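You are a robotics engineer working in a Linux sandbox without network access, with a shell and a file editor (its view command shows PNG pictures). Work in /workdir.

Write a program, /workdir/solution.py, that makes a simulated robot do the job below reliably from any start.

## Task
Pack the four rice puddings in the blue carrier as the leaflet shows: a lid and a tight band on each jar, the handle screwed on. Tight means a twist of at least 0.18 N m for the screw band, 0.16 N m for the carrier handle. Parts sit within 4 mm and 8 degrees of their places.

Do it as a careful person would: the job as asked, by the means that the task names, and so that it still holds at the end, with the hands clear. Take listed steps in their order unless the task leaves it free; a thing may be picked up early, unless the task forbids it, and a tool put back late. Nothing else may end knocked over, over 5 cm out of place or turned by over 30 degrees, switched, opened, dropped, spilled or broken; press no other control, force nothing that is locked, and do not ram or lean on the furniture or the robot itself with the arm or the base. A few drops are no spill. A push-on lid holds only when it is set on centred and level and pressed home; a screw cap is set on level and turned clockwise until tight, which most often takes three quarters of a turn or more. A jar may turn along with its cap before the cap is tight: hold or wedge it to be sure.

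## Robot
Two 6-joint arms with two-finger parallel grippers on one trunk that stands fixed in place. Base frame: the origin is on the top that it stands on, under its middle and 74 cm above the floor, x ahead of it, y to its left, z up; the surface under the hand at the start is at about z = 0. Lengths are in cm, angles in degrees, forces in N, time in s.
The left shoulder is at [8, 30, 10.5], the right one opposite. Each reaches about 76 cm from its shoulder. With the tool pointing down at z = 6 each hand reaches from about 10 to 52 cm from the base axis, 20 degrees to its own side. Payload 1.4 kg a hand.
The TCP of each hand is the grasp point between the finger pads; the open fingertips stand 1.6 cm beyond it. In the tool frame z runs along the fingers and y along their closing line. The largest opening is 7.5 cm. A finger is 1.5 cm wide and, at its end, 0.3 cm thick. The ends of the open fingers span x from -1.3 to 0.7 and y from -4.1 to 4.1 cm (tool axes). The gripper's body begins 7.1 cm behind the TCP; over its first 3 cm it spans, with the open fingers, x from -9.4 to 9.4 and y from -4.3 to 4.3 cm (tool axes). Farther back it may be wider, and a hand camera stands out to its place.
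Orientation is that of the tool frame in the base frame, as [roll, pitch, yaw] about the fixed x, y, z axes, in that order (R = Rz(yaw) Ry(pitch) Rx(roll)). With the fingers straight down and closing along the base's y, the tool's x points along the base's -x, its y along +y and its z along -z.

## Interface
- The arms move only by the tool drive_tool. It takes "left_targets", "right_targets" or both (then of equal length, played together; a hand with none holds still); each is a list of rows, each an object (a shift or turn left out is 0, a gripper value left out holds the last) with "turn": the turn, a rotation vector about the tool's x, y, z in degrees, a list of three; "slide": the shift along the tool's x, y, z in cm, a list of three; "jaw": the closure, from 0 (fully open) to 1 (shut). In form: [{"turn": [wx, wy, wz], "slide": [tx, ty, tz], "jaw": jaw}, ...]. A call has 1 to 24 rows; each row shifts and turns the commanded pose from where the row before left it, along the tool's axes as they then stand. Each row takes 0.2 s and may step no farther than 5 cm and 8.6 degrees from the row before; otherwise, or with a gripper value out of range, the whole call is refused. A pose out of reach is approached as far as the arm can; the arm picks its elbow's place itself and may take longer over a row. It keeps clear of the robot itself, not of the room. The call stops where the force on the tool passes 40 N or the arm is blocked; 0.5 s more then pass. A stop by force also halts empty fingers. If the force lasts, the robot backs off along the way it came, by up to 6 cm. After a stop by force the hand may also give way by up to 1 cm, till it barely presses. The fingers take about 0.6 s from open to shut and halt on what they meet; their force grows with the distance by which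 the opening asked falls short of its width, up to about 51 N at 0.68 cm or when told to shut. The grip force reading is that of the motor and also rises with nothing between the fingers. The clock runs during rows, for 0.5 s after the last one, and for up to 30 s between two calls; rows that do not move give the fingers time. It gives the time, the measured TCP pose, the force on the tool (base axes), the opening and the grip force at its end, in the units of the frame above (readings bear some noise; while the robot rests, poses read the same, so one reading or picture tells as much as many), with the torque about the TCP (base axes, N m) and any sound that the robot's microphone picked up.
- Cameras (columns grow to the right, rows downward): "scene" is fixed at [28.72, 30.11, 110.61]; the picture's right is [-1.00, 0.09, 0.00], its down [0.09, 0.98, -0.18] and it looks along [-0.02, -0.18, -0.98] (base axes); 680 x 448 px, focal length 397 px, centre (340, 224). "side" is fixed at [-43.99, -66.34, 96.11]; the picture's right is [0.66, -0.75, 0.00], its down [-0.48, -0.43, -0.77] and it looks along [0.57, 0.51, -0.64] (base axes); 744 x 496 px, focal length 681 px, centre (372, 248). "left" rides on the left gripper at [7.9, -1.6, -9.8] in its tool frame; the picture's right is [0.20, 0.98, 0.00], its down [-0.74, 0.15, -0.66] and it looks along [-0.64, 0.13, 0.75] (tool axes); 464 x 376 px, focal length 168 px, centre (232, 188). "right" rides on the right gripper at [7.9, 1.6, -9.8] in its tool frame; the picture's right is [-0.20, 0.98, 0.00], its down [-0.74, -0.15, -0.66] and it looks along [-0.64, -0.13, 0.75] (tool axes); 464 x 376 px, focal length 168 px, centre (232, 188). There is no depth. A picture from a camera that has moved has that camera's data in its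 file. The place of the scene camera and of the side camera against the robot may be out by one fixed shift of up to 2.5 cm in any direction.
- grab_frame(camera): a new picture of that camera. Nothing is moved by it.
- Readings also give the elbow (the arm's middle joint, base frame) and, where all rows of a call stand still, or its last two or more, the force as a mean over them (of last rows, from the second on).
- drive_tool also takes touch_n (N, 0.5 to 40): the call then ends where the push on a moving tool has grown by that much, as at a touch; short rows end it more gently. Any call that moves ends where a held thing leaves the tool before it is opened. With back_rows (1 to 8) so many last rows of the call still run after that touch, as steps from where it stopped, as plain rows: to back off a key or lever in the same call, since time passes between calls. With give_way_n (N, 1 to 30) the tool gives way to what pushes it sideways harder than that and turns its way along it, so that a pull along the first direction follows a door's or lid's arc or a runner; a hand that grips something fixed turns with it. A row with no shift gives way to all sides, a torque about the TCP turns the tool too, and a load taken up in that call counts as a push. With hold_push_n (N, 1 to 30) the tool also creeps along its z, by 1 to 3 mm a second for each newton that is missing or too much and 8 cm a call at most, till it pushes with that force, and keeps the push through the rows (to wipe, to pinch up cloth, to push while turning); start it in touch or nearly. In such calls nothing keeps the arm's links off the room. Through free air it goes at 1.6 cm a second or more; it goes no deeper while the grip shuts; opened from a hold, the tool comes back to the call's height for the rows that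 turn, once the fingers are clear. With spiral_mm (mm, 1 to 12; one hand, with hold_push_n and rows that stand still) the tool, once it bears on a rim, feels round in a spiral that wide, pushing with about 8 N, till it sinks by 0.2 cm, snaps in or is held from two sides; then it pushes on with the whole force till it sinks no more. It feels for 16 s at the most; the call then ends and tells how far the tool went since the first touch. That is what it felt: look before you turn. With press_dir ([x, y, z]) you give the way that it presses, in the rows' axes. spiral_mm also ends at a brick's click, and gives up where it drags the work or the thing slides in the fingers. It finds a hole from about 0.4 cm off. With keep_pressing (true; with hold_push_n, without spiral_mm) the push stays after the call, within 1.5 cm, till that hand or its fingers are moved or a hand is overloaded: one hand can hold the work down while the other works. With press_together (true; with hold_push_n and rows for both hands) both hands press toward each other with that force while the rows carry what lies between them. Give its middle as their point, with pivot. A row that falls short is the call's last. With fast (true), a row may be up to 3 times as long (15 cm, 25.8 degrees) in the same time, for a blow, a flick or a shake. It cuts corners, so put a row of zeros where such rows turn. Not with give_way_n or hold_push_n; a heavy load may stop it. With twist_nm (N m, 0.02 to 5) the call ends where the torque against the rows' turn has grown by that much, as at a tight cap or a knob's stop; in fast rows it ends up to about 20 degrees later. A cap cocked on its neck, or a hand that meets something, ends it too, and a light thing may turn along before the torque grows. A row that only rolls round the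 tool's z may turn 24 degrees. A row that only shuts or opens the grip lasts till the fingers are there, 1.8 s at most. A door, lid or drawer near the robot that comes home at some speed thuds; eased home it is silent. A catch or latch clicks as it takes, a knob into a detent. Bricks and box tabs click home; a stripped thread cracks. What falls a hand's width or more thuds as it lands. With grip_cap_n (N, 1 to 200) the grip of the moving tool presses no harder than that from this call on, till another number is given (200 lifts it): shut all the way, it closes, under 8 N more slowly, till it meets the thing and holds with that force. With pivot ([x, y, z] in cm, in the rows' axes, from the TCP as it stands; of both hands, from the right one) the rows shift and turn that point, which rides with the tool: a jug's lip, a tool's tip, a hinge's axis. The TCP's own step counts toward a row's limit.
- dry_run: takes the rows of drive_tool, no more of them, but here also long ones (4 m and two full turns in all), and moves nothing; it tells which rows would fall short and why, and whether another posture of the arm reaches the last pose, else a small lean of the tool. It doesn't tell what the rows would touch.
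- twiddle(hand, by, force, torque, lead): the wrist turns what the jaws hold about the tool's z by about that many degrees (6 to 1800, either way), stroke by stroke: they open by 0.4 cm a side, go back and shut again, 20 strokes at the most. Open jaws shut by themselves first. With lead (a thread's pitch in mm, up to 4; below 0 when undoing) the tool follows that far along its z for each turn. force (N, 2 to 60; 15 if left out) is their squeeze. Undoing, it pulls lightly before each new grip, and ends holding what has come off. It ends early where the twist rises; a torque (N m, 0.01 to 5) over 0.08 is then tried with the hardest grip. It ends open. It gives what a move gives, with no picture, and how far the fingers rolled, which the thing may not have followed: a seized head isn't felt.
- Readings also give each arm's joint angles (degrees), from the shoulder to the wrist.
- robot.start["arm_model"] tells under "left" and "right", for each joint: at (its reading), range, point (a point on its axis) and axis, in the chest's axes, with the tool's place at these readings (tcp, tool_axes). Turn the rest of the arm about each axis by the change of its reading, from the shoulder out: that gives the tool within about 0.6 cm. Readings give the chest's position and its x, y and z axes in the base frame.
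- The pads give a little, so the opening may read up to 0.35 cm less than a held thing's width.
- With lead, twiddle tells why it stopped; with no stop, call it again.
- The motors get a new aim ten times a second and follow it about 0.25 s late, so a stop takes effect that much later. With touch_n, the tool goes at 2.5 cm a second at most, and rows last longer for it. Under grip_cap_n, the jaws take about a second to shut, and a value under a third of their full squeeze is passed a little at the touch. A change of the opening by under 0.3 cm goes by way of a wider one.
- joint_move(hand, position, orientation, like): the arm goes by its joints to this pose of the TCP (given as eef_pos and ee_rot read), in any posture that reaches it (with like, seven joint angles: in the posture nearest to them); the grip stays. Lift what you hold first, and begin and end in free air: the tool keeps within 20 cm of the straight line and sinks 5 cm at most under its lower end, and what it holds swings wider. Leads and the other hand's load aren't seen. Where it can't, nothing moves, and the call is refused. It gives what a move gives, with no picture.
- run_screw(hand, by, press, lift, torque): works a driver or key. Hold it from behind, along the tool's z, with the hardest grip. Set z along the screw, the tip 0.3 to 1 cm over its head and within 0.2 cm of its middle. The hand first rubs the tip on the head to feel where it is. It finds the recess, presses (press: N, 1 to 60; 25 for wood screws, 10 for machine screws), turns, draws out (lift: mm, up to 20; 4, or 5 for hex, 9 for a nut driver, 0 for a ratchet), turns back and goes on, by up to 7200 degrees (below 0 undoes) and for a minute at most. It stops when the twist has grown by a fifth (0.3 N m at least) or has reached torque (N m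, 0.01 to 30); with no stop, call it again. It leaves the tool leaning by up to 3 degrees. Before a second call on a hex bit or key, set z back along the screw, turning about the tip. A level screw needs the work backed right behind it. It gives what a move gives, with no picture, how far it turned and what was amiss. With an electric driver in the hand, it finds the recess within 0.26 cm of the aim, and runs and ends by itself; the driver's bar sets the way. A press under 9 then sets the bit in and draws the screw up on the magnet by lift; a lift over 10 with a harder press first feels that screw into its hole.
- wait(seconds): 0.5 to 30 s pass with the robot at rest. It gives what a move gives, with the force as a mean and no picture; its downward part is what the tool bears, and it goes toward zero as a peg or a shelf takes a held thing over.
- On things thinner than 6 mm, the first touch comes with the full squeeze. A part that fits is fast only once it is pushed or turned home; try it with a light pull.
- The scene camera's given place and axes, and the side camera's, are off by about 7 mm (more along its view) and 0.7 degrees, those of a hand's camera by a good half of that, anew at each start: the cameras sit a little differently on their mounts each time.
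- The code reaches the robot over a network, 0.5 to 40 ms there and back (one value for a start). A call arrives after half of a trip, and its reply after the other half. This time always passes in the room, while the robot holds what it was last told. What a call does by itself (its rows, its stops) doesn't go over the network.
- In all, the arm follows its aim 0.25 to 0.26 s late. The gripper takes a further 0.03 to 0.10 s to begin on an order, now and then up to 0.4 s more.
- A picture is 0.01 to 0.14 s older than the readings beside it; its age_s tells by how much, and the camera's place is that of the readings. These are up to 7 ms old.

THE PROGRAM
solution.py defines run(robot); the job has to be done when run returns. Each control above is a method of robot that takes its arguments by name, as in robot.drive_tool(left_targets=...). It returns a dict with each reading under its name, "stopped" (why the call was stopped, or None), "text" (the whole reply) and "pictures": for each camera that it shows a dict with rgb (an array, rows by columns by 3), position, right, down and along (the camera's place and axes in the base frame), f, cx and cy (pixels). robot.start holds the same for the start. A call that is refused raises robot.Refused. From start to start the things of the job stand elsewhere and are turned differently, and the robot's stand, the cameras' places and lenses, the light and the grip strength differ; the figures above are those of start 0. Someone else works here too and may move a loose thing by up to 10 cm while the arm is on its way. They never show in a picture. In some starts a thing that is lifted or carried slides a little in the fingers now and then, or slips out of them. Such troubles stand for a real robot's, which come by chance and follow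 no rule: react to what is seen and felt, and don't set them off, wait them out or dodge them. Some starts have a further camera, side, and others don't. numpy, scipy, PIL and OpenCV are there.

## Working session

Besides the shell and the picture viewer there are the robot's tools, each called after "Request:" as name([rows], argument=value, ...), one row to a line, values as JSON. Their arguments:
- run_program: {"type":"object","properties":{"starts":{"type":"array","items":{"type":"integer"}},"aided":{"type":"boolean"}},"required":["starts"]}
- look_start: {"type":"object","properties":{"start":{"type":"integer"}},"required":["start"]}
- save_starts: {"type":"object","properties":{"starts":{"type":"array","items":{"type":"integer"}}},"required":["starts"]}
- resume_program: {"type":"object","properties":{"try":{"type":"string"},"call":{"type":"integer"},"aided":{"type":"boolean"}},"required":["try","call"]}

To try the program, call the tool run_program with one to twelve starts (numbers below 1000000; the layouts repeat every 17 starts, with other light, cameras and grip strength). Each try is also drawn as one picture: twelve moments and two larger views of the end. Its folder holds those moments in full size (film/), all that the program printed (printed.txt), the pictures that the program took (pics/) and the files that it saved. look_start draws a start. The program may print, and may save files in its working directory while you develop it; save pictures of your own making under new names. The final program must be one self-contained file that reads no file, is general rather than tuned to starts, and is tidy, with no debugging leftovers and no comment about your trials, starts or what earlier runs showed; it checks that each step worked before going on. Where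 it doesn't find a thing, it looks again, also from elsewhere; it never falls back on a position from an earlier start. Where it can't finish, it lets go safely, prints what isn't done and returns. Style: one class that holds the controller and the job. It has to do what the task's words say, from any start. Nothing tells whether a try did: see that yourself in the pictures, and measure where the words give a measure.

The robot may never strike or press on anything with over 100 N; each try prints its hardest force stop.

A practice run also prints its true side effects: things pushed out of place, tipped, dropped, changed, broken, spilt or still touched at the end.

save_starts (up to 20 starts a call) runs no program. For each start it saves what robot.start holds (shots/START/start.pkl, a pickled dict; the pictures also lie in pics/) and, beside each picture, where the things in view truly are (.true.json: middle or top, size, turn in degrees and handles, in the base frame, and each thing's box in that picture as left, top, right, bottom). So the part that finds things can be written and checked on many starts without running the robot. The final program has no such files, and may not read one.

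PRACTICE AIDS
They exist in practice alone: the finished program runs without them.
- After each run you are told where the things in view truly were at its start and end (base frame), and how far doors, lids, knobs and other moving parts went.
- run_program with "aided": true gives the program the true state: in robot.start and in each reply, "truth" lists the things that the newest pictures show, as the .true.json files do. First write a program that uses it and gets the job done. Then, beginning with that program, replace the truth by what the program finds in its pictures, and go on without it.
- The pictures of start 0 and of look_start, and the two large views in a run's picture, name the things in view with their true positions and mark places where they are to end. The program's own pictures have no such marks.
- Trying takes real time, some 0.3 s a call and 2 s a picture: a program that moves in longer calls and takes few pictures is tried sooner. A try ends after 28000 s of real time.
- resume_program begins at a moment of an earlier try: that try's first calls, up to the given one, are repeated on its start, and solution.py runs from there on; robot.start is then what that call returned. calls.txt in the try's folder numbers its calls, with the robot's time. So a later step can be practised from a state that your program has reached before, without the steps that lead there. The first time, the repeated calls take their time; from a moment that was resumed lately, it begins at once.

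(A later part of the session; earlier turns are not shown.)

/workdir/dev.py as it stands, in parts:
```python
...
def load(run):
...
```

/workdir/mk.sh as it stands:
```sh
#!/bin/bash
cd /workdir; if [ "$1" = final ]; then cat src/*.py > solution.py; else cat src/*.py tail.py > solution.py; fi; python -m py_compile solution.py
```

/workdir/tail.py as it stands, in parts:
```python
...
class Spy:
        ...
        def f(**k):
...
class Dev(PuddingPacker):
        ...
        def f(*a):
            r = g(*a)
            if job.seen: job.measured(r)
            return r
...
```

```bash
cd /workdir; cat > t79.py <<'E'
from dev import *
O=pickle.load(open('o.pkl','rb')); P=[50,90,97,99,100]
def ev(name,f,show=False):
    E=[];T=[]
    for run,n,tilt,lean,F in O:
        b=f(F); E.append(b[2]); T.append(abs(b[3]-tilt))
        if show and (norm(b[2][:2])>.3 or T[-1]>4): print('   ',run,n,tilt,lean,'sc %.2f'%b[0],b[2],'%.1f'%b[3],b[4][:3],[('%.2f'%max(g,key=lambda x:x[0]+.04*x[1])[0],'%.2f'%norm(max(g,key=lambda x:x[0]+.04*x[1])[2][:2])) for g in F])
    E=np.array(E); d=norm(E[:,:2],axis=1); print(name,'xy',np.percentile(d,P),'>.3',(d>.3).sum(),'z',np.percentile(abs(E[:,2]),P),'tilt',np.percentile(T,[50,97,100]),sum(np.array(T)>4))
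for i in range(4): ev(i,lambda F:max(F[i],key=lambda x:x[0]+.04*x[1]),i<2)
for t in (0,2):
  for b in (.02,.04,.07,.1):
    ev((t,b),lambda F:max([(x[0]+.04*x[1]+b,x) for x in F[t]]+[(x[0]+.04*x[1],x) for x in F[1]],key=lambda x:x[0])[1])
    ev(('first',t,b),lambda F:max([(x[0]+.04*x[1]+b,x) for x in F[t][:1]]+[(x[0]+.04*x[1],x) for x in F[1][1:]],key=lambda x:x[0])[1])
E
python t79.py
```

```text
    017_start23 348 0 34.0 sc 0.75 [-0.53 -0.06  0.4 ] 0.6 [-0.04 -0.01  0.  ] [('0.75', '0.53'), ('0.85', '0.21'), ('0.75', '0.56'), ('0.81', '0.35')]
    017_start24 453 5 0.0 sc 0.74 [-0.09  0.04  0.15] 0.6 [-0.27 -0.01  0.03] [('0.74', '0.10'), ('0.83', '0.06'), ('0.68', '0.06'), ('0.82', '0.08')]
    017_start33 280 1 18.0 sc 0.74 [-0.3  -0.   -0.06] 0.5 [-0.02 -0.04 -0.03] [('0.74', '0.30'), ('0.76', '0.23'), ('0.74', '0.29'), ('0.75', '0.17')]
    017_start33 302 1 26.0 sc 0.81 [-0.18 -0.38  0.08] 0.5 [ 0.25  0.01 -0.26] [('0.81', '0.42'), ('0.81', '0.40'), ('0.76', '0.42'), ('0.81', '0.42')]
    018_start41 194 0 34.0 sc 0.75 [-0.45 -0.16  0.39] 0.4 [-0.14 -0.02 -0.06] [('0.75', '0.47'), ('0.87', '0.16'), ('0.70', '0.56'), ('0.81', '0.31')]
    018_start44 271 4 34.0 sc 0.74 [-0.31 -0.2   0.24] 1.0 [ 0.24 -0.03 -0.31] [('0.74', '0.37'), ('0.75', '0.41'), ('0.68', '0.31'), ('0.75', '0.41')]
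    020_start45 223 7 34.0 sc 0.58 [ 0.44 -0.14 -0.01] 8.7 [-0.31 -0.   -0.05] [('0.58', '0.46'), ('0.62', '0.37'), ('0.57', '0.47'), ('0.61', '0.42')]
    020_start54 235 1 34.0 sc 0.77 [-0.55 -0.13  0.45] 0.5 [-0.16 -0.   -0.15] [('0.77', '0.56'), ('0.81', '0.20'), ('0.78', '0.63'), ('0.79', '0.52')]
    020_start55 230 1 34.0 sc 0.81 [-0.37  0.07  0.06] 0.6 [-0.26 -0.04 -0.15] [('0.81', '0.38'), ('0.85', '0.16'), ('0.71', '0.53'), ('0.84', '0.26')]
    021_start13 370 1 26.0 sc 0.84 [-0.31  0.06  0.07] 0.2 [-0.12  0.01 -0.04] [('0.84', '0.31'), ('0.84', '0.19'), ('0.82', '0.38'), ('0.84', '0.24')]
    021_start3 462 1 34.0 sc 0.69 [-0.68 -0.09  0.32] 6.7 [ 0.3  -0.03  0.15] [('0.69', '0.68'), ('0.84', '0.16'), ('0.68', '0.72'), ('0.81', '0.24')]
    021_start4 187 1 34.0 sc 0.81 [-0.36  0.08  0.11] 0.4 [-0.04 -0.02  0.05] [('0.81', '0.36'), ('0.81', '0.34'), ('0.79', '0.41'), ('0.79', '0.33')]
    021_start4 248 0 26.0 sc 0.81 [-0.28  0.13  0.26] 0.6 [-0.01  0.02  0.1 ] [('0.81', '0.30'), ('0.86', '0.13'), ('0.78', '0.34'), ('0.85', '0.17')]
    022_start1 538 12 26.0 sc 0.79 [ 0.41 -0.09 -0.15] 8.7 [ 0.14 -0.02 -0.2 ] [('0.79', '0.42'), ('0.83', '0.33'), ('0.76', '0.12'), ('0.81', '0.25')]
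    022_start10 232 1 18.0 sc 0.80 [-0.47 -0.12  0.27] 7.6 [ 0.26 -0.03  0.1 ] [('0.80', '0.49'), ('0.90', '0.14'), ('0.78', '0.53'), ('0.89', '0.12')]
    022_start14 486 1 26.0 sc 0.77 [-0.46 -0.03  0.22] 0.6 [-0.18 -0.02 -0.01] [('0.77', '0.46'), ('0.86', '0.12'), ('0.70', '0.55'), ('0.85', '0.17')]
    022_start15 192 0 18.0 sc 0.79 [-0.28  0.23  0.16] 0.1 [-0.1   0.    0.04] [('0.79', '0.36'), ('0.91', '0.22'), ('0.78', '0.41'), ('0.89', '0.23')]
    022_start15 280 1 34.0 sc 0.79 [-0.44 -0.01  0.16] 0.5 [-0.03  0.01  0.03] [('0.79', '0.44'), ('0.88', '0.10'), ('0.75', '0.46'), ('0.80', '0.28')]
    023_start12 244 0 34.0 sc 0.76 [-0.28 -0.14  0.28] 0.5 [-0.03  0.01  0.08] [('0.76', '0.31'), ('0.86', '0.13'), ('0.75', '0.37'), ('0.80', '0.22')]
    023_start5 203 0 34.0 sc 0.73 [-0.32  0.05  0.14] 0.2 [-0.09  0.   -0.01] [('0.73', '0.32'), ('0.82', '0.09'), ('0.71', '0.39'), ('0.75', '0.20')]
    023_start5 222 0 34.0 sc 0.74 [-0.56  0.07  0.25] 1.0 [-0.08  0.01  0.01] [('0.74', '0.56'), ('0.84', '0.23'), ('0.75', '0.64'), ('0.78', '0.46')]
    028_start54 218 1 26.0 sc 0.76 [-0.48  0.05  0.34] 0.4 [-0.07 -0.    0.01] [('0.76', '0.48'), ('0.88', '0.08'), ('0.72', '0.53'), ('0.83', '0.20')]
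    028_start54 249 1 34.0 sc 0.85 [-0.31  0.07  0.36] 0.3 [-0.08 -0.02 -0.14] [('0.85', '0.32'), ('0.86', '0.17'), ('0.85', '0.33'), ('0.85', '0.27')]
    028_start56 270 1 34.0 sc 0.72 [-0.36 -0.03  0.1 ] 0.1 [-0.14 -0.01 -0.1 ] [('0.72', '0.37'), ('0.78', '0.15'), ('0.69', '0.42'), ('0.74', '0.31')]
    028_start56 290 1 34.0 sc 0.68 [-0.62 -0.21  0.29] 1.9 [-0.    0.03  0.  ] [('0.68', '0.66'), ('0.83', '0.22'), ('0.66', '0.84'), ('0.77', '0.34')]
    028_start60 180 0 18.0 sc 0.74 [-0.28 -0.19  0.33] 0.2 [-0.05 -0.    0.04] [('0.74', '0.34'), ('0.76', '0.26'), ('0.73', '0.37'), ('0.75', '0.32')]
    028_start60 200 0 18.0 sc 0.74 [-0.2  -0.13  0.32] 7.8 [-0.25  0.    0.06] [('0.74', '0.24'), ('0.76', '0.18'), ('0.74', '0.23'), ('0.71', '0.26')]
0 xy [0.14 0.31 0.47 0.56 0.68] >.3 25 z [0.09 0.23 0.32 0.39 0.45] tilt [0.58 3.07 7.78] 4
    017_start33 302 1 26.0 sc 0.81 [-0.14 -0.37  0.04] 0.4 [ 0.2   0.   -0.22] [('0.81', '0.42'), ('0.81', '0.40'), ('0.76', '0.42'), ('0.81', '0.42')]
    018_start36 220 1 26.0 sc 0.83 [-0.27 -0.14  0.1 ] 0.1 [ 0.05 -0.02  0.  ] [('0.82', '0.27'), ('0.83', '0.31'), ('0.82', '0.28'), ('0.82', '0.26')]
    018_start40 185 0 18.0 sc 0.87 [ 0.28 -0.14 -0.22] 0.2 [-0.33 -0.    0.27] [('0.83', '0.21'), ('0.87', '0.31'), ('0.69', '0.15'), ('0.84', '0.27')]
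    018_start40 219 1 18.0 sc 0.88 [ 0.19 -0.25 -0.1 ] 1.3 [-0.37 -0.02  0.39] [('0.72', '0.29'), ('0.88', '0.32'), ('0.71', '0.42'), ('0.85', '0.27')]
    018_start44 271 4 34.0 sc 0.75 [-0.35 -0.21  0.25] 0.9 [ 0.29 -0.01 -0.32] [('0.74', '0.37'), ('0.75', '0.41'), ('0.68', '0.31'), ('0.75', '0.41')]
    020_start45 223 7 34.0 sc 0.62 [ 0.35 -0.13  0.02] 7.9 [-0.2  -0.02 -0.09] [('0.58', '0.46'), ('0.62', '0.37'), ('0.57', '0.47'), ('0.61', '0.42')]
    021_start4 187 1 34.0 sc 0.81 [-0.33  0.09  0.06] 1.8 [-0.04 -0.03  0.1 ] [('0.81', '0.36'), ('0.81', '0.34'), ('0.79', '0.41'), ('0.79', '0.33')]
    022_start1 485 1 34.0 sc 0.83 [ 0.29 -0.13  0.02] 1.6 [-0.26  0.    0.04] [('0.82', '0.20'), ('0.83', '0.32'), ('0.80', '0.15'), ('0.83', '0.26')]
    022_start1 538 12 26.0 sc 0.83 [ 0.31 -0.1  -0.1 ] 10.3 [ 0.27 -0.01 -0.24] [('0.79', '0.42'), ('0.83', '0.33'), ('0.76', '0.12'), ('0.81', '0.25')]
    022_start2 369 1 34.0 sc 0.91 [ 0.35  0.09 -0.05] 0.3 [-0.24 -0.02 -0.03] [('0.88', '0.30'), ('0.91', '0.37'), ('0.84', '0.23'), ('0.90', '0.33')]
    028_start62 269 4 34.0 sc 0.75 [-0.45  0.01  0.4 ] 2.5 [ 0.45 -0.04 -0.28] [('0.70', '0.24'), ('0.75', '0.45'), ('0.64', '0.04'), ('0.72', '0.28')]
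    028_start65 210 1 0.0 sc 0.83 [-0.18 -0.15 -0.07] 7.2 [ 0.1  -0.02  0.35] [('0.80', '0.25'), ('0.83', '0.24'), ('0.76', '0.27'), ('0.83', '0.25')]
1 xy [0.12 0.23 0.32 0.39 0.45] >.3 11 z [0.06 0.15 0.22 0.25 0.4 ] tilt [0.59 2.48 6.16] 1
2 xy [0.17 0.37 0.53 0.64 0.84] >.3 36 z [0.11 0.26 0.34 0.42 0.49] tilt [0.6  6.15 8.17] 12
3 xy [0.12 0.26 0.34 0.42 0.52] >.3 14 z [0.06 0.16 0.28 0.33 0.42] tilt [0.61 2.85 6.63] 4
(0, 0.02) xy [0.12 0.23 0.32 0.37 0.45] >.3 12 z [0.07 0.16 0.23 0.3  0.4 ] tilt [0.57 2.65 7.78] 2
('first', 0, 0.02) xy [0.12 0.24 0.32 0.39 0.45] >.3 12 z [0.06 0.16 0.23 0.25 0.4 ] tilt [0.57 2.84 6.16] 4
(0, 0.04) xy [0.12 0.24 0.33 0.41 0.56] >.3 13 z [0.07 0.16 0.24 0.35 0.45] tilt [0.59 2.8  7.78] 1
('first', 0, 0.04) xy [0.13 0.24 0.33 0.41 0.56] >.3 14 z [0.07 0.15 0.24 0.35 0.45] tilt [0.57 2.96 6.16] 2
(0, 0.07) xy [0.13 0.24 0.36 0.42 0.56] >.3 14 z [0.08 0.17 0.25 0.33 0.45] tilt [0.57 2.96 7.78] 1
('first', 0, 0.07) xy [0.13 0.25 0.34 0.37 0.56] >.3 16 z [0.07 0.16 0.26 0.37 0.45] tilt [0.55 2.57 3.93] 0
(0, 0.1) xy [0.14 0.27 0.39 0.46 0.56] >.3 19 z [0.08 0.19 0.26 0.35 0.45] tilt [0.57 2.96 7.78] 2
('first', 0, 0.1) xy [0.14 0.28 0.36 0.45 0.56] >.3 21 z [0.07 0.16 0.27 0.37 0.45] tilt [0.55 2.57 3.93] 0
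(2, 0.02) xy [0.12 0.24 0.33 0.41 0.45] >.3 12 z [0.06 0.15 0.21 0.31 0.4 ] tilt [0.57 2.87 8.17] 2
('first', 2, 0.02) xy [0.12 0.24 0.33 0.41 0.45] >.3 11 z [0.06 0.15 0.21 0.25 0.4 ] tilt [0.56 3.03 6.16] 4
(2, 0.04) xy [0.13 0.25 0.37 0.41 0.63] >.3 14 z [0.07 0.17 0.25 0.37 0.47] tilt [0.57 2.81 8.17] 2
('first', 2, 0.04) xy [0.13 0.25 0.37 0.41 0.63] >.3 13 z [0.07 0.16 0.24 0.37 0.47] tilt [0.55 2.79 6.16] 2
(2, 0.07) xy [0.14 0.27 0.38 0.44 0.63] >.3 17 z [0.09 0.19 0.28 0.37 0.47] tilt [0.59 3.06 8.17] 2
('first', 2, 0.07) xy [0.14 0.27 0.38 0.41 0.63] >.3 16 z [0.08 0.19 0.26 0.4  0.47] tilt [0.54 2.73 3.93] 0
(2, 0.1) xy [0.16 0.28 0.41 0.46 0.64] >.3 21 z [0.09 0.21 0.3  0.37 0.47] tilt [0.57 3.41 8.17] 5
('first', 2, 0.1) xy [0.15 0.28 0.4  0.53 0.64] >.3 20 z [0.08 0.19 0.31 0.41 0.47] tilt [0.53 2.73 3.93] 0
```

```bash
cd /workdir; ./mk.sh final; cp -r src src_029; cp solution.py final_029.py; awk 'length>120' solution.py | wc -l; grep -n -i -E "pickle|open\(|truth|debug|trial|start [0-9]|print\(" solution.py; python -m pyflakes solution.py 2>/dev/null; sed -n 1,60p solution.py
```

```text
0
1668:                    print(f'Letting go: {setback}.')
1689:                print(f'Looking again: {setback}.')
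1695:            print(f'Not done: the hands are not clear, as {setback}.')
1699:                print(f'Not done: {kind.count - count} of {kind.count} {kind.name}s.')
"""Packs four rice puddings into the carrier: jars, then lids, then screw bands, then the handle.

The hand cameras survey the table, and the carrier's edges serve as the pattern by which each arm
is calibrated. Every part is then measured before it is gripped, in the fingers, and once it is set.
Lengths are in cm, poses are 4 x 4 matrices, and most helpers take whole stacks of them.
"""
from types import SimpleNamespace as Record

import cv2
import numpy as np
from numpy.linalg import inv, norm
from scipy.ndimage import binary_opening, distance_transform_edt, map_coordinates
from scipy.spatial.transform import Rotation

DEG = np.pi / 180
X, Y, Z = np.eye(3)


# ---------------------------------------------------------------------------------------- poses

def shift(offset):
    offset = np.asarray(offset, float)
    pose = np.broadcast_to(np.eye(4), offset.shape[:-1] + (4, 4)).copy()
    pose[..., :3, 3] = offset
    return pose


def spin(vector):
    """The pose that turns by a rotation vector."""
    vector = np.array(vector, float)
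    pose = shift(0 * vector)
    if vector.size:
        pose[..., :3, :3] = Rotation.from_rotvec(vector.reshape(-1, 3)).as_matrix().reshape(vector.shape + (3,))
    return pose


def about(axis, angle):
    return spin(np.multiply.outer(angle, axis))


def along(axis, length):
    return shift(np.multiply.outer(length, axis))


def place(pose):
    return pose[..., :3, 3]


def turn_of(pose):
    return Rotation.from_matrix(pose[..., :3, :3].reshape(-1, 3, 3)).as_rotvec().reshape(pose.shape[:-2] + (3,))


def step_of(pose):
    """A pose as six numbers: its shift and its rotation vector."""
    return np.concatenate([place(pose), turn_of(pose)], -1)


def pose_of(step):
    return shift(step[..., :3]) @ spin(step[..., 3:])
```

Request:
run_program(starts=[69,70,71,72,73,74,75,76,77,78,79,82])

```text
start 69: the program ran to its end; ended at 870 s after 538 calls; force stops 0; side effects: none; picture: runs/029_start69/film.png
truly, at the start (base frame, cm): jar carrier middle [40.5, 5.9, 2.0], turned 8.0 degrees; pudding jar middle [35.6, 44.1, 4.3], turned 66.0 degrees; pudding jar lid middle [48.4, -9.5, 1.1], turned -29.0 degrees; pudding jar middle [18.2, 21.3, 3.8], turned 98.0 degrees; pudding jar lid middle [18.4, 0.1, 1.1], turned 30.0 degrees; pudding jar middle [19.9, 32.6, 4.0], turned 55.0 degrees; pudding jar lid middle [39.9, -42.5, 1.1], turned -117.0 degrees; pudding jar middle [51.4, 38.6, 4.0], turned -16.0 degrees; pudding jar lid middle [30.7, -10.4, 1.1], turned 92.0 degrees; screw band middle [46.0, -26.0, 1.8], turned 90.0 degrees; screw band middle [38.9, -12.2, 1.6], turned 172.0 degrees; screw band middle [54.4, -24.1, 0.8], turned 113.0 degrees; screw band middle [23.4, -34.9, 1.8], turned -115.0 degrees; carrier handle middle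 [22.2, -10.2, 6.1], turned -152.0 degrees; pudding board middle [35.6, 33.0, 0.5], turned -93.0 degrees; lid board middle [35.5, -26.0, 1.0], turned -90.0 degrees
truly, at the end (base frame, cm): jar carrier middle [40.5, 5.9, 2.0], turned 8.0 degrees; pudding jar middle [45.7, 2.0, 4.3], turned -82.0 degrees; pudding jar lid middle [45.7, 2.0, 8.1], turned -15.0 degrees; pudding jar middle [44.4, 11.0, 4.3], turned 9.0 degrees; pudding jar lid middle [35.2, 9.8, 8.1], turned 62.0 degrees; pudding jar middle [36.6, 0.6, 4.3], turned -82.0 degrees; pudding jar lid middle [36.6, 0.6, 8.1], turned -53.0 degrees; pudding jar middle [35.2, 9.8, 4.3], turned -81.0 degrees; pudding jar lid middle [44.4, 10.9, 8.1], turned 142.0 degrees; screw band middle [45.7, 2.0, 7.4], turned 18.0 degrees; screw band middle [35.2, 9.8, 7.4], turned 71.0 degrees; screw band middle [44.4, 11.0, 7.4], turned 68.0 degrees; screw band middle [36.6, 0.6, 7.4], turned -138.0 degrees; carrier handle middle [40.5, 5.9, 8.9], turned -108.0 degrees; pudding board middle [35.6, 33.0, 0.5], turned -93.0 degrees; napkin middle [34.5, -57.9, 2.1], its own corners [[37.2, -50.3, 0.1], [42.2, -58.4, 0.1], [32.9, -69.1, 0.1], [26.0, -62.7, 0.1]], 27% lying open

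start 70: the program ran to its end; ended at 992 s after 629 calls; force stops 0; side effects: none; picture: runs/029_start70/film.png
truly, at the start (base frame, cm): jar carrier middle [40.6, 10.7, 2.0], turned -12.0 degrees; pudding jar middle [29.2, 56.4, 4.0], turned -43.0 degrees; pudding jar lid middle [37.9, -9.3, 2.1], turned -112.0 degrees; pudding jar middle [37.1, 29.5, 4.3], turned 57.0 degrees; pudding jar lid middle [17.2, -3.7, 1.1], turned -179.0 degrees; pudding jar middle [25.6, 45.9, 4.3], turned 178.0 degrees; pudding jar lid middle [27.4, -23.9, 2.1], turned 142.0 degrees; pudding jar middle [23.8, 21.2, 3.3], turned 24.0 degrees; pudding jar lid middle [45.5, -16.2, 2.1], turned -25.0 degrees; screw band middle [55.3, -15.5, 0.8], turned -15.0 degrees; screw band middle [31.2, -33.3, 0.8], turned -158.0 degrees; screw band middle [47.5, -24.8, 1.8], turned 118.0 degrees; screw band middle [20.0, 10.9, 0.8], turned 107.0 degrees; carrier handle middle [16.3, -18.5, 6.1], turned -56.0 degrees; pudding board middle [35.5, 42.0, 0.5], turned -90.0 degrees; lid board middle [35.5, -16.0, 1.0], turned -90.0 degrees
truly, at the end (base frame, cm): jar carrier middle [40.6, 10.7, 2.0], turned -12.0 degrees; pudding jar middle [37.0, 16.2, 4.3], turned -12.0 degrees; pudding jar lid middle [35.1, 7.2, 8.1], turned -98.0 degrees; pudding jar middle [44.2, 5.3, 4.3], turned 77.0 degrees; pudding jar lid middle [37.1, 16.2, 8.1], turned -128.0 degrees; pudding jar middle [35.1, 7.3, 4.3], turned 168.0 degrees; pudding jar lid middle [46.0, 14.2, 8.1], turned -157.0 degrees; pudding jar middle [46.0, 14.2, 4.3], turned 77.0 degrees; pudding jar lid middle [44.2, 5.3, 8.1], turned -3.0 degrees; screw band middle [35.1, 7.3, 7.4], turned -84.0 degrees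; screw band middle [46.0, 14.2, 7.4], turned -104.0 degrees; screw band middle [37.0, 16.2, 7.4], turned 67.0 degrees; screw band middle [44.2, 5.3, 7.4], turned 19.0 degrees; carrier handle middle [40.6, 10.7, 8.9], turned -7.0 degrees; napkin middle [34.5, -47.9, 2.1], its own corners [[37.2, -40.3, 0.1], [42.2, -48.4, 0.1], [32.9, -59.1, 0.1], [26.0, -52.7, 0.1]], 27% lying open; pudding board middle [35.5, 42.0, 0.5], turned -90.0 degrees
Looking again: the jar is not where it was.
Looking again: the jar has slipped out.

start 71: the program ran to its end; ended at 922 s after 561 calls; force stops 0; side effects: none; picture: runs/029_start71/film.png
truly, at the start (base frame, cm): jar carrier middle [36.7, 3.5, 2.0], turned -97.0 degrees; pudding jar middle [47.2, 31.4, 4.3], turned -89.0 degrees; pudding jar lid middle [39.0, -15.0, 2.1], turned -167.0 degrees; pudding jar middle [28.7, 43.8, 4.3], turned -26.0 degrees; pudding jar lid middle [33.8, -22.3, 2.1], turned 54.0 degrees; pudding jar middle [38.3, 18.7, 4.1], turned 39.0 degrees; pudding jar lid middle [34.6, -31.3, 2.1], turned 69.0 degrees; pudding jar middle [48.6, 43.1, 4.3], turned -42.0 degrees; pudding jar lid middle [21.9, -4.8, 1.1], turned -179.0 degrees; screw band middle [47.8, -27.0, 1.8], turned -171.0 degrees; screw band middle [44.5, -40.0, 1.8], turned 111.0 degrees; screw band middle [26.3, -37.1, 1.8], turned 122.0 degrees; screw band middle [24.7, -26.5, 1.8], turned 86.0 degrees; carrier handle middle [16.3, -18.6, 1.6], turned 175.0 degrees; pudding board middle [34.3, 33.3, 0.5], turned -94.0 degrees; lid board middle [35.1, -27.3, 1.0], turned -94.0 degrees
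truly, at the end (base frame, cm): jar carrier middle [36.7, 3.5, 2.0], turned -97.0 degrees; pudding jar middle [40.7, -1.7, 4.3], turned -95.0 degrees; pudding jar lid middle [40.7, -1.7, 8.1], turned -153.0 degrees; pudding jar middle [31.6, -0.5, 4.3], turned -95.0 degrees; pudding jar lid middle [32.7, 8.6, 8.1], turned 86.0 degrees; pudding jar middle [32.7, 8.6, 4.3], turned 83.0 degrees; pudding jar lid middle [42.0, 7.4, 8.1], turned 123.0 degrees; pudding jar middle [41.9, 7.4, 4.3], turned -96.0 degrees; pudding jar lid middle [31.6, -0.5, 8.1], turned 178.0 degrees; screw band middle [41.9, 7.4, 7.4], turned 50.0 degrees; screw band middle [31.6, -0.5, 7.4], turned 90.0 degrees; screw band middle [32.7, 8.6, 7.4], turned 115.0 degrees; screw band middle [40.7, -1.7, 7.4], turned 42.0 degrees; carrier handle middle [36.7, 3.5, 8.9], turned 20.0 degrees; pudding board middle [34.3, 33.3, 0.5], turned -94.0 degrees; lid board middle [35.1, -27.3, 1.0], turned -94.0 degrees
Looking again: the jar is not where it was.

start 72: the program ran to its end; ended at 988 s after 616 calls; force stops 0; side effects: none; picture: runs/029_start72/film.png
truly, at the start (base frame, cm): jar carrier middle [38.8, 16.3, 2.0], turned -80.0 degrees; pudding jar middle [47.7, 35.0, 4.3], turned -110.0 degrees; pudding jar lid middle [42.1, -5.4, 2.1], turned 15.0 degrees; pudding jar middle [20.3, 18.7, 3.3], turned -177.0 degrees; pudding jar lid middle [53.2, -21.5, 1.1], turned -174.0 degrees; pudding jar middle [26.0, 34.9, 4.3], turned 93.0 degrees; pudding jar lid middle [28.8, -30.9, 1.3], turned 34.0 degrees; pudding jar middle [19.9, 26.9, 3.3], turned 30.0 degrees; pudding jar lid middle [17.5, -10.9, 1.1], turned 138.0 degrees; screw band middle [44.2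, -27.3, 1.8], turned 83.0 degrees; screw band middle [32.9, -16.4, 1.8], turned -99.0 degrees; screw band middle [17.2, 9.5, 0.8], turned -38.0 degrees; screw band middle [20.7, -1.9, 1.3], turned 36.0 degrees; carrier handle middle [32.6, 1.3, 6.1], turned -140.0 degrees; pudding board middle [37.3, 42.1, 0.5], turned -91.0 degrees; lid board middle [35.5, -16.0, 1.0], turned -90.0 degrees
truly, at the end (base frame, cm): jar carrier middle [38.8, 16.3, 2.0], turned -80.0 degrees; pudding jar middle [44.1, 12.6, 4.3], turned -78.0 degrees; pudding jar lid middle [44.1, 12.6, 8.1], turned -1.0 degrees; pudding jar middle [42.5, 21.6, 4.3], turned -167.0 degrees; pudding jar lid middle [35.1, 11.0, 8.1], turned -148.0 degrees; pudding jar middle [35.1, 11.0, 4.3], turned 102.0 degrees; pudding jar lid middle [42.5, 21.6, 8.1], turned 134.0 degrees; pudding jar middle [33.4, 20.0, 4.3], turned 11.0 degrees; pudding jar lid middle [33.4, 20.1, 8.1], turned -162.0 degrees; screw band middle [42.5, 21.6, 7.4], turned 62.0 degrees; screw band middle [44.1, 12.6, 7.4], turned -163.0 degrees; screw band middle [35.1, 11.0, 7.4], turned -112.0 degrees; screw band middle [33.4, 20.0, 7.4], turned -18.0 degrees; carrier handle middle [38.8, 16.3, 8.9], turned -107.0 degrees; napkin middle [34.5, -47.9, 2.1], its own corners [[37.2, -40.3, 0.1], [42.2, -48.4, 0.1], [32.9, -59.1, 0.1], [26.0, -52.7, 0.1]], 27% lying open; daisy pitcher middle [22.5, -59.8, 6.0], turned -90.0 degrees
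truly, parts that move: left lid clip turns from 0 (shut) to 70 (open) degrees: 70 at the start, 70 to 70 on the way, 70 at the end
Looking again: the jar has slipped out.
Looking again: no loose jar is seen.

start 73: the program ran to its end; ended at 937 s after 573 calls; force stops 0; side effects: none; picture: runs/029_start73/film.png
truly, at the start (base frame, cm): jar carrier middle [41.1, 11.8, 2.0], turned 7.0 degrees; pudding jar middle [36.3, 39.5, 4.3], turned -9.0 degrees; pudding jar lid middle [29.3, -31.3, 1.1], turned -154.0 degrees; pudding jar middle [22.2, 46.9, 4.3], turned 172.0 degrees; pudding jar lid middle [37.2, -4.0, 2.1], turned 61.0 degrees; pudding jar middle [22.0, 38.9, 4.3], turned -123.0 degrees; pudding jar lid middle [15.7, 7.9, 1.1], turned 165.0 degrees; pudding jar middle [17.1, 29.7, 3.9], turned -153.0 degrees; pudding jar lid middle [21.2, -0.2, 1.1], turned 164.0 degrees; screw band middle [55.5, -13.9, 0.8], turned -117.0 degrees; screw band middle [24.9, 9.3, 0.8], turned -164.0 degrees; screw band middle [16.0, -11.7, 0.8], turned -159.0 degrees; screw band middle [34.9, -13.1, 1.8], turned 78.0 degrees; carrier handle middle [27.4, -4.3, 7.1], turned 179.0 degrees; pudding board middle [34.7, 39.0, 0.5], turned -99.0 degrees; lid board middle [35.5, -16.0, 1.0], turned -90.0 degrees
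truly, at the end (base frame, cm): jar carrier middle [41.1, 11.8, 2.0], turned 7.0 degrees; pudding jar middle [46.2, 7.8, 4.3], turned 8.0 degrees; pudding jar lid middle [46.1, 7.8, 8.1], turned -148.0 degrees; pudding jar middle [37.1, 6.7, 4.3], turned 95.0 degrees; pudding jar lid middle [45.1, 16.8, 8.1], turned 91.0 degrees; pudding jar middle [45.1, 16.9, 4.3], turned -171.0 degrees; pudding jar lid middle [37.0, 6.6, 8.1], turned -167.0 degrees; pudding jar middle [36.0, 15.8, 4.3], turned -85.0 degrees; pudding jar lid middle [36.0, 15.8, 8.1], turned 177.0 degrees; screw band middle [36.0, 15.8, 7.4], turned 165.0 degrees; screw band middle [37.1, 6.7, 7.4], turned 108.0 degrees; screw band middle [46.2, 7.8, 7.4], turned 13.0 degrees; screw band middle [45.1, 16.9, 7.4], turned 47.0 degrees; carrier handle middle [41.1, 11.8, 8.9], turned -145.0 degrees; napkin middle [34.5, -47.9, 2.1], its own corners [[37.2, -40.3, 0.1], [42.2, -48.4, 0.1], [32.9, -59.1, 0.1], [26.0, -52.7, 0.1]], 27% lying open; pudding board middle [34.7, 39.0, 0.5], turned -99.0 degrees
Looking again: the band is not where it was.

start 74: the program ran to its end; ended at 827 s after 500 calls; force stops 0; side effects: none; picture: runs/029_start74/film.png
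truly, at the start (base frame, cm): jar carrier middle [37.8, -3.8, 2.0], turned 99.0 degrees; pudding jar middle [30.4, 14.0, 4.3], turned -91.0 degrees; pudding jar lid middle [26.7, -48.5, 2.1], turned -15.0 degrees; pudding jar middle [25.1, 37.7, 3.8], turned 54.0 degrees; pudding jar lid middle [35.7, -19.9, 1.1], turned -166.0 degrees; pudding jar middle [37.4, 35.8, 4.3], turned 109.0 degrees; pudding jar lid middle [23.5, -25.6, 2.1], turned 25.0 degrees; pudding jar middle [48.2, 25.2, 4.3], turned 126.0 degrees; pudding jar lid middle [21.6, -8.4, 1.1], turned 100.0 degrees; screw band middle [55.2, -36.3, 0.8], turned 159.0 degrees; screw band middle [38.3, -35.5, 1.8], turned 92.0 degrees; screw band middle [42.9, -50.7, 1.3], turned -170.0 degrees; screw band middle [21.9, -39.0, 1.8], turned 161.0 degrees; carrier handle middle [33.1, -48.4, 7.1], turned 16.0 degrees; pudding board middle [34.7, 22.9, 0.5], turned -84.0 degrees; napkin middle [34.5, -67.9, 2.1], its own corners [[37.2, -60.3, 0.1], [42.2, -68.4, 0.1], [32.9, -79.1, 0.1], [26.0, -72.7, 0.1]], 27% lying open
truly, at the end (base frame, cm): jar carrier middle [37.8, -3.8, 2.0], turned 99.0 degrees; pudding jar middle [41.6, 1.5, 4.3], turned -171.0 degrees; pudding jar lid middle [41.7, 1.4, 8.1], turned 27.0 degrees; pudding jar middle [32.5, 0.0, 4.3], turned -81.0 degrees; pudding jar lid middle [34.0, -9.1, 8.1], turned -151.0 degrees; pudding jar middle [34.0, -9.1, 4.3], turned 10.0 degrees; pudding jar lid middle [43.1, -7.6, 8.1], turned 80.0 degrees; pudding jar middle [43.1, -7.7, 4.3], turned 8.0 degrees; pudding jar lid middle [32.5, -0.1, 8.1], turned 117.0 degrees; screw band middle [41.6, 1.5, 7.4], turned 110.0 degrees; screw band middle [43.1, -7.7, 7.4], turned 41.0 degrees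; screw band middle [34.0, -9.1, 7.4], turned -167.0 degrees; screw band middle [32.5, 0.0, 7.4], turned 162.0 degrees; carrier handle middle [37.8, -3.8, 8.9], turned 86.0 degrees; lid board middle [34.8, -35.7, 1.0], turned -88.0 degrees; pudding board middle [34.7, 22.9, 0.5], turned -84.0 degrees

start 75: the program ran to its end; ended at 939 s after 588 calls; force stops 0; side effects: none; picture: runs/029_start75/film.png
truly, at the start (base frame, cm): jar carrier middle [38.2, 21.4, 2.0], turned -62.0 degrees; pudding jar middle [22.8, 64.6, 4.3], turned 39.0 degrees; pudding jar lid middle [34.8, -21.4, 1.1], turned 101.0 degrees; pudding jar middle [21.0, 50.7, 4.3], turned 118.0 degrees; pudding jar lid middle [47.9, -11.1, 2.1], turned 71.0 degrees; pudding jar middle [37.2, 49.7, 4.3], turned 32.0 degrees; pudding jar lid middle [20.9, 19.5, 1.1], turned 27.0 degrees; pudding jar middle [15.7, 43.4, 3.8], turned -25.0 degrees; pudding jar lid middle [42.7, -20.0, 1.7], turned -128.0 degrees; screw band middle [26.9, -18.9, 1.8], turned 168.0 degrees; screw band middle [16.5, -3.9, 0.8], turned 110.0 degrees; screw band middle [20.5, 10.9, 0.8], turned -110.0 degrees; screw band middle [19.1, -13.4, 1.3], turned -95.0 degrees; carrier handle middle [37.6, -10.9, 7.1], turned 5.0 degrees; napkin middle [34.5, -37.9, 2.1], its own corners [[37.2, -30.3, 0.1], [42.2, -38.4, 0.1], [32.9, -49.1, 0.1], [26.0, -42.7, 0.1]], 27% lying open; pudding carrier leaflet middle [62.9, 20.7, 13.3], turned -91.0 degrees
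truly, at the end (base frame, cm): jar carrier middle [38.2, 21.4, 2.0], turned -62.0 degrees; pudding jar middle [40.0, 27.6, 4.3], turned 30.0 degrees; pudding jar lid middle [31.9, 23.2, 8.1], turned 146.0 degrees; pudding jar middle [36.3, 15.2, 4.3], turned 30.0 degrees; pudding jar lid middle [44.3, 19.5, 8.1], turned 85.0 degrees; pudding jar middle [44.3, 19.6, 4.3], turned 28.0 degrees; pudding jar lid middle [40.0, 27.7, 8.1], turned 33.0 degrees; pudding jar middle [31.9, 23.3, 4.3], turned -150.0 degrees; pudding jar lid middle [36.3, 15.2, 8.1], turned -85.0 degrees; screw band middle [36.3, 15.2, 7.4], turned 94.0 degrees; screw band middle [31.9, 23.3, 7.4], turned 70.0 degrees; screw band middle [44.3, 19.6, 7.4], turned -177.0 degrees; screw band middle [40.0, 27.6, 7.4], turned -124.0 degrees; carrier handle middle [38.2, 21.4, 8.9], turned 47.0 degrees; daisy pitcher middle [22.5, -49.8, 6.0], turned -90.0 degrees; napkin middle [34.5, -37.9, 2.1], its own corners [[37.2, -30.3, 0.1], [42.2, -38.4, 0.1], [32.9, -49.1, 0.1], [26.0, -42.7, 0.1]], 27% lying open
truly, parts that move: left lid clip turns from 0 (shut) to 70 (open) degrees: 70 at the start, 70 to 70 on the way, 70 at the end
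Looking again: the lid is not where it was.

start 76: the program ran to its end; ended at 1007 s after 610 calls; force stops 0; side effects: none; picture: runs/029_start76/film.png
truly, at the start (base frame, cm): jar carrier middle [22.8, 13.6, 2.0], turned 91.0 degrees; pudding jar middle [14.4, 32.9, 3.9], turned 106.0 degrees; pudding jar lid middle [35.5, -22.7, 2.1], turned 115.0 degrees; pudding jar middle [30.8, 33.6, 4.3], turned 148.0 degrees; pudding jar lid middle [42.6, -28.3, 2.1], turned -111.0 degrees; pudding jar middle [16.8, 52.9, 4.3], turned 101.0 degrees; pudding jar lid middle [38.3, -2.0, 1.7], turned 0.0 degrees; pudding jar middle [39.0, 22.4, 3.3], turned 144.0 degrees; pudding jar lid middle [29.6, -13.7, 2.1], turned 169.0 degrees; screw band middle [48.6, -13.5, 0.8], turned -19.0 degrees; screw band middle [37.5, 4.5, 0.8], turned 12.0 degrees; screw band middle [22.4, -30.6, 1.4], turned -180.0 degrees; screw band middle [11.6, -8.1, 0.8], turned 153.0 degrees; carrier handle middle [35.3, -37.6, 1.7], turned -180.0 degrees; pudding board middle [30.5, 42.0, 0.5], turned -90.0 degrees; lid board middle [30.5, -16.0, 1.0], turned -90.0 degrees
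truly, at the end (base frame, cm): jar carrier middle [22.8, 13.6, 2.0], turned 91.0 degrees; pudding jar middle [18.2, 18.2, 4.3], turned 91.0 degrees; pudding jar lid middle [18.2, 8.8, 8.1], turned 166.0 degrees; pudding jar middle [27.3, 18.3, 4.3], turned -179.0 degrees; pudding jar lid middle [27.4, 9.1, 8.1], turned -51.0 degrees; pudding jar middle [27.4, 9.1, 4.3], turned 2.0 degrees; pudding jar lid middle [18.1, 18.3, 8.1], turned 69.0 degrees; pudding jar middle [18.2, 8.9, 4.3], turned 92.0 degrees; screw band middle [18.2, 18.2, 7.4], turned -132.0 degrees; screw band middle [27.4, 9.1, 7.4], turned -50.0 degrees; screw band middle [18.2, 8.9, 7.4], turned -153.0 degrees; screw band middle [27.3, 18.3, 7.4], turned 103.0 degrees; carrier handle middle [22.8, 13.6, 8.9], turned -7.0 degrees; napkin middle [29.4, -48.1, 1.9], its own corners [[32.3, -40.0, 0.1], [37.3, -48.4, 0.1], [27.9, -59.1, 0.1], [21.0, -52.7, 0.1]], 26% lying open; pudding board middle [30.5, 42.0, 0.5], turned -90.0 degrees; daisy pitcher middle [17.5, -59.8, 6.0], turned -90.0 degrees
Looking again: there is no way to set the jar down as it is held.

start 77: the program ran to its end; ended at 950 s after 607 calls; force stops 0; side effects: none; picture: runs/029_start77/film.png
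truly, at the start (base frame, cm): jar carrier middle [34.4, 5.4, 2.0], turned -86.0 degrees; pudding jar middle [47.5, 44.3, 4.3], turned -101.0 degrees; pudding jar lid middle [47.4, -12.7, 2.1], turned -54.0 degrees; pudding jar middle [38.4, 49.4, 4.3], turned 70.0 degrees; pudding jar lid middle [17.4, -9.4, 1.1], turned -145.0 degrees; pudding jar middle [22.4, 29.4, 4.3], turned 84.0 degrees; pudding jar lid middle [38.7, -10.2, 2.1], turned 24.0 degrees; pudding jar middle [42.0, 24.1, 4.3], turned -19.0 degrees; pudding jar lid middle [17.2, -1.9, 1.1], turned 5.0 degrees; screw band middle [15.6, -21.9, 0.8], turned 58.0 degrees; screw band middle [37.5, -23.5, 1.8], turned 75.0 degrees; screw band middle [24.0, -29.0, 1.8], turned 64.0 degrees; screw band middle [46.4, -30.8, 1.8], turned -64.0 degrees; carrier handle middle [49.9, -4.8, 6.1], turned -98.0 degrees; pudding board middle [35.5, 37.0, 0.5], turned -90.0 degrees; lid board middle [35.5, -21.0, 1.0], turned -90.0 degrees
truly, at the end (base frame, cm): jar carrier middle [34.4, 5.4, 2.0], turned -86.0 degrees; pudding jar middle [30.1, 0.4, 4.3], turned -175.0 degrees; pudding jar lid middle [29.5, 9.7, 8.1], turned -67.0 degrees; pudding jar middle [38.6, 10.3, 4.3], turned 5.0 degrees; pudding jar lid middle [30.0, 0.4, 8.1], turned -154.0 degrees; pudding jar middle [29.5, 9.7, 4.3], turned 5.0 degrees; pudding jar lid middle [39.3, 1.1, 8.1], turned 49.0 degrees; pudding jar middle [39.3, 1.2, 4.3], turned 2.0 degrees; pudding jar lid middle [38.6, 10.3, 8.1], turned 38.0 degrees; screw band middle [38.6, 10.3, 7.4], turned 42.0 degrees; screw band middle [39.3, 1.2, 7.4], turned -1.0 degrees; screw band middle [29.5, 9.7, 7.4], turned 36.0 degrees; screw band middle [30.1, 0.4, 7.4], turned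 -118.0 degrees; carrier handle middle [34.4, 5.4, 8.9], turned -73.0 degrees; napkin middle [34.5, -52.9, 2.1], its own corners [[37.2, -45.3, 0.1], [42.2, -53.4, 0.1], [32.9, -64.1, 0.1], [26.0, -57.7, 0.1]], 27% lying open; pudding board middle [35.5, 37.0, 0.5], turned -90.0 degrees
Looking again: the band is not where it was.
Looking again: the fingers missed the band.

start 78: the program ran to its end; ended at 869 s after 532 calls; force stops 0; side effects: none; picture: runs/029_start78/film.png
truly, at the start (base frame, cm): jar carrier middle [35.2, 6.1, 2.0], turned -83.0 degrees; pudding jar middle [36.7, 27.4, 4.3], turned 161.0 degrees; pudding jar lid middle [54.8, -27.4, 1.1], turned 149.0 degrees; pudding jar middle [28.7, 45.3, 4.3], turned -107.0 degrees; pudding jar lid middle [43.5, -13.2, 2.1], turned -55.0 degrees; pudding jar middle [17.8, 9.8, 3.3], turned 73.0 degrees; pudding jar lid middle [25.6, -17.1, 2.1], turned -69.0 degrees; pudding jar middle [26.5, 30.7, 4.3], turned 47.0 degrees; pudding jar lid middle [18.5, -24.9, 1.1], turned 82.0 degrees; screw band middle [29.3, -36.6, 1.8], turned -85.0 degrees; screw band middle [46.1, -21.5, 1.8], turned 8.0 degrees; screw band middle [43.1, -33.2, 1.8], turned 78.0 degrees; screw band middle [17.4, -14.9, 0.8], turned -148.0 degrees; carrier handle middle [33.5, -43.1, 6.1], turned -155.0 degrees; lid board middle [35.5, -26.0, 1.0], turned -90.0 degrees; pudding board middle [35.7, 34.1, 0.5], turned -84.0 degrees
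truly, at the end (base frame, cm): jar carrier middle [35.2, 6.1, 2.0], turned -83.0 degrees; pudding jar middle [31.1, 0.9, 4.3], turned 98.0 degrees; pudding jar lid middle [40.3, 2.2, 8.1], turned -173.0 degrees; pudding jar middle [39.1, 11.3, 4.3], turned -173.0 degrees; pudding jar lid middle [30.0, 10.1, 8.1], turned -29.0 degrees; pudding jar middle [40.3, 2.2, 4.3], turned 8.0 degrees; pudding jar lid middle [31.2, 0.9, 8.1], turned -48.0 degrees; pudding jar middle [30.0, 10.1, 4.3], turned -83.0 degrees; pudding jar lid middle [39.1, 11.3, 8.1], turned 133.0 degrees; screw band middle [39.1, 11.3, 7.4], turned -102.0 degrees; screw band middle [31.1, 0.9, 7.4], turned -60.0 degrees; screw band middle [30.0, 10.1, 7.4], turned 34.0 degrees; screw band middle [40.3, 2.2, 7.4], turned 116.0 degrees; carrier handle middle [35.2, 6.1, 8.9], turned -70.0 degrees; pudding board middle [35.7, 34.1, 0.5], turned -84.0 degrees; napkin middle [34.5, -57.9, 2.1], its own corners [[37.2, -50.3, 0.1], [42.2, -58.4, 0.1], [32.9, -69.1, 0.1], [26.0, -62.7, 0.1]], 27% lying open

start 79: the program ran to its end; ended at 879 s after 539 calls; force stops 0; side effects: none; picture: runs/029_start79/film.png
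truly, at the start (base frame, cm): jar carrier middle [35.5, 3.0, 2.0], turned -90.0 degrees; pudding jar middle [20.7, 11.4, 3.3], turned -116.0 degrees; pudding jar lid middle [48.9, -13.2, 2.1], turned -19.0 degrees; pudding jar middle [29.6, 46.9, 3.9], turned 93.0 degrees; pudding jar lid middle [55.3, -24.5, 1.1], turned 129.0 degrees; pudding jar middle [18.7, 37.2, 3.8], turned 144.0 degrees; pudding jar lid middle [39.1, -13.1, 2.1], turned 66.0 degrees; pudding jar middle [30.3, 23.6, 4.3], turned 8.0 degrees; pudding jar lid middle [17.4, -9.8, 1.1], turned -64.0 degrees; screw band middle [33.2, -30.4, 1.8], turned 60.0 degrees; screw band middle [15.6, -21.8, 0.8], turned -147.0 degrees; screw band middle [30.6, -15.3, 1.8], turned 88.0 degrees; screw band middle [24.2, -36.5, 1.8], turned -53.0 degrees; carrier handle middle [41.3, -47.1, 1.7], turned 4.0 degrees; pudding board middle [35.5, 32.0, 0.5], turned -90.0 degrees; lid board middle [35.5, -26.0, 1.0], turned -90.0 degrees
truly, at the end (base frame, cm): jar carrier middle [35.5, 3.0, 2.0], turned -90.0 degrees; pudding jar middle [30.9, 7.6, 4.3], turned -89.0 degrees; pudding jar lid middle [40.1, -1.6, 8.1], turned -5.0 degrees; pudding jar middle [40.2, 7.6, 4.3], turned 91.0 degrees; pudding jar lid middle [40.2, 7.7, 8.1], turned 178.0 degrees; pudding jar middle [30.9, -1.6, 4.3], turned 2.0 degrees; pudding jar middle [40.1, -1.6, 4.3], turned 0.0 degrees; pudding jar lid middle [30.8, 7.5, 8.1], turned -25.0 degrees; screw band middle [40.1, -1.6, 7.4], turned -11.0 degrees; screw band middle [40.2, 7.6, 7.4], turned -159.0 degrees; screw band middle [30.9, -1.6, 7.4], turned -19.0 degrees; screw band middle [30.9, 7.6, 7.4], turned -34.0 degrees; carrier handle middle [35.5, 3.0, 8.9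], turned -144.0 degrees; pudding board middle [35.5, 32.0, 0.5], turned -90.0 degrees; napkin middle [34.5, -58.1, 2.0], its own corners [[37.7, -48.9, 0.1], [42.2, -58.4, 0.1], [33.0, -69.1, 0.1], [26.0, -62.7, 0.1]], 26% lying open; lid board middle [35.5, -26.0, 1.0], turned -90.0 degrees

start 82: the program ran to its end; ended at 821 s after 502 calls; force stops 0; side effects: none; picture: runs/029_start82/film.png
truly, at the start (base frame, cm): jar carrier middle [35.5, -7.0, 2.0], turned -90.0 degrees; pudding jar middle [33.7, 37.6, 3.8], turned -20.0 degrees; pudding jar lid middle [16.6, -34.8, 1.1], turned -115.0 degrees; pudding jar middle [51.9, 29.5, 3.8], turned -84.0 degrees; pudding jar lid middle [27.3, -21.7, 1.7], turned -145.0 degrees; pudding jar middle [27.6, 7.3, 3.9], turned -137.0 degrees; pudding jar lid middle [36.7, -21.1, 1.3], turned -77.0 degrees; pudding jar middle [25.8, 17.5, 4.3], turned 146.0 degrees; pudding jar lid middle [49.5, -5.5, 1.1], turned -97.0 degrees; screw band middle [49.2, -42.4, 1.8], turned -36.0 degrees; screw band middle [25.9, -46.6, 1.8], turned 11.0 degrees; screw band middle [19.3, -7.9, 0.8], turned -107.0 degrees; screw band middle [39.0, -42.9, 1.8], turned 21.0 degrees; carrier handle middle [52.6, -32.6, 6.1], turned -146.0 degrees; pudding board middle [35.1, 21.9, 0.5], turned -94.0 degrees; napkin middle [34.5, -67.9, 2.1], its own corners [[37.2, -60.3, 0.1], [42.2, -68.4, 0.1], [32.9, -79.1, 0.1], [26.0, -72.7, 0.1]], 27% lying open
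truly, at the end (base frame, cm): jar carrier middle [35.5, -7.0, 2.0], turned -90.0 degrees; pudding jar middle [30.9, -2.4, 4.3], turned -89.0 degrees; pudding jar lid middle [30.9, -2.4, 8.1], turned 41.0 degrees; pudding jar middle [40.0, -11.6, 4.3], turned -180.0 degrees; pudding jar lid middle [40.1, -2.4, 8.1], turned -153.0 degrees; pudding jar middle [30.8, -11.6, 4.3], turned 180.0 degrees; pudding jar lid middle [40.0, -11.6, 8.1], turned -109.0 degrees; pudding jar middle [40.1, -2.4, 4.3], turned -179.0 degrees; pudding jar lid middle [30.8, -11.6, 8.1], turned -124.0 degrees; screw band middle [30.8, -11.6, 7.4], turned -64.0 degrees; screw band middle [40.0, -11.6, 7.4], turned -32.0 degrees; screw band middle [30.9, -2.4, 7.4], turned 138.0 degrees; screw band middle [40.1, -2.4, 7.4], turned -78.0 degrees; carrier handle middle [35.5, -7.0, 8.9], turned -97.0 degrees; lid board middle [35.5, -36.0, 1.0], turned -90.0 degrees; pudding board middle [35.1, 21.9, 0.5], turned -94.0 degrees
```

View /workdir/runs/029_start76/film.png

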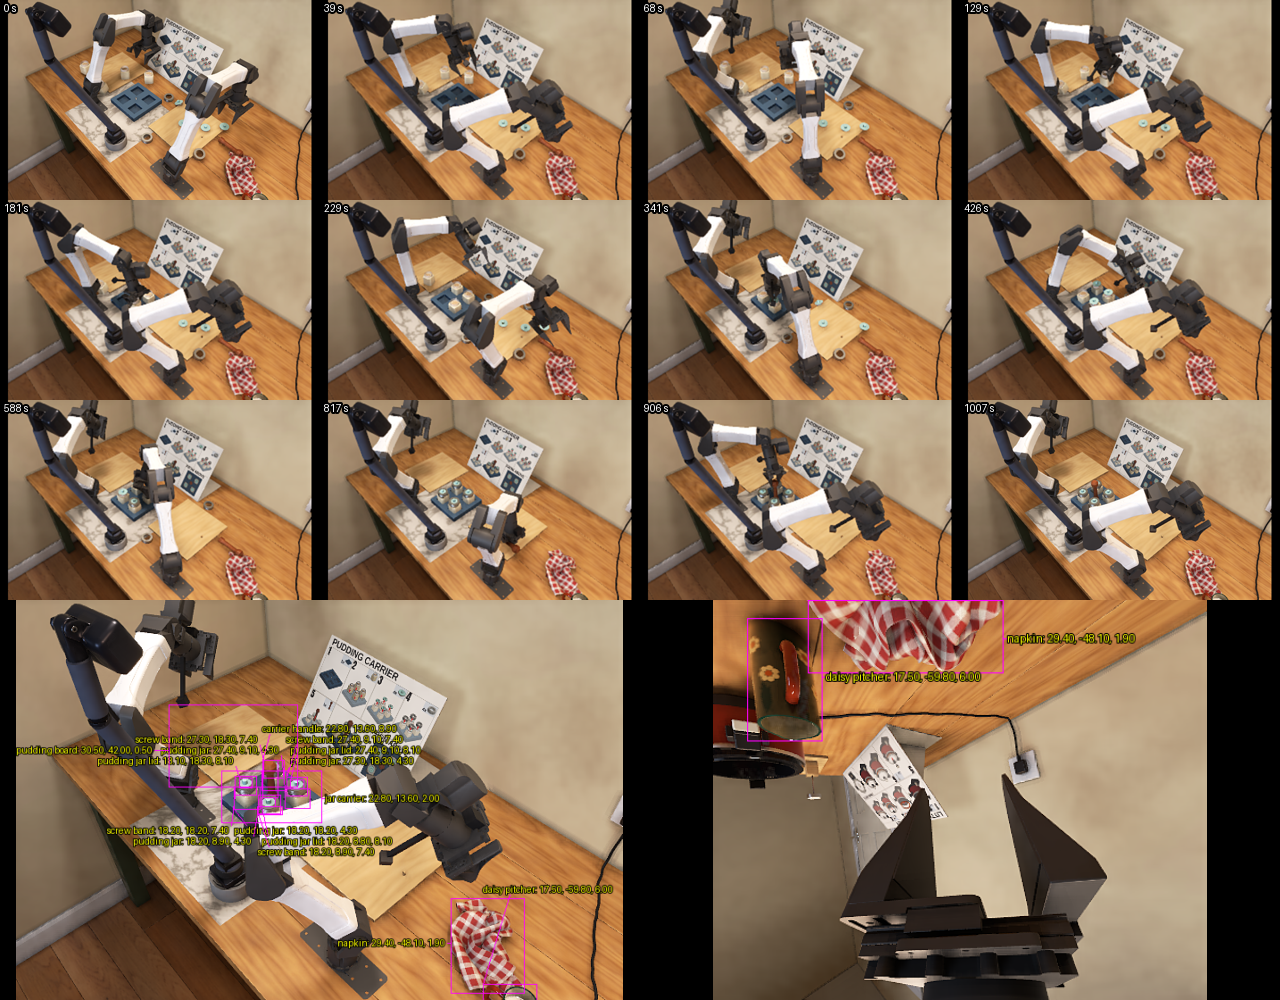

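```bash
cd /workdir; for s in 76 79 72; do ls runs/029_start$s/pics | grep png | tail -4; ls runs/029_start$s/film | tail -4; done
```

```text
595_right.png
599_right.png
606_left.png
658_left.png
08_588s.png
09_817s.png
10_906s.png
11_1007s.png
517_right.png
522_right.png
526_right.png
586_right.png
08_489s.png
09_608s.png
10_794s.png
11_879s.png
602_left.png
606_left.png
610_left.png
664_left.png
08_535s.png
09_737s.png
10_866s.png
11_988s.png
```

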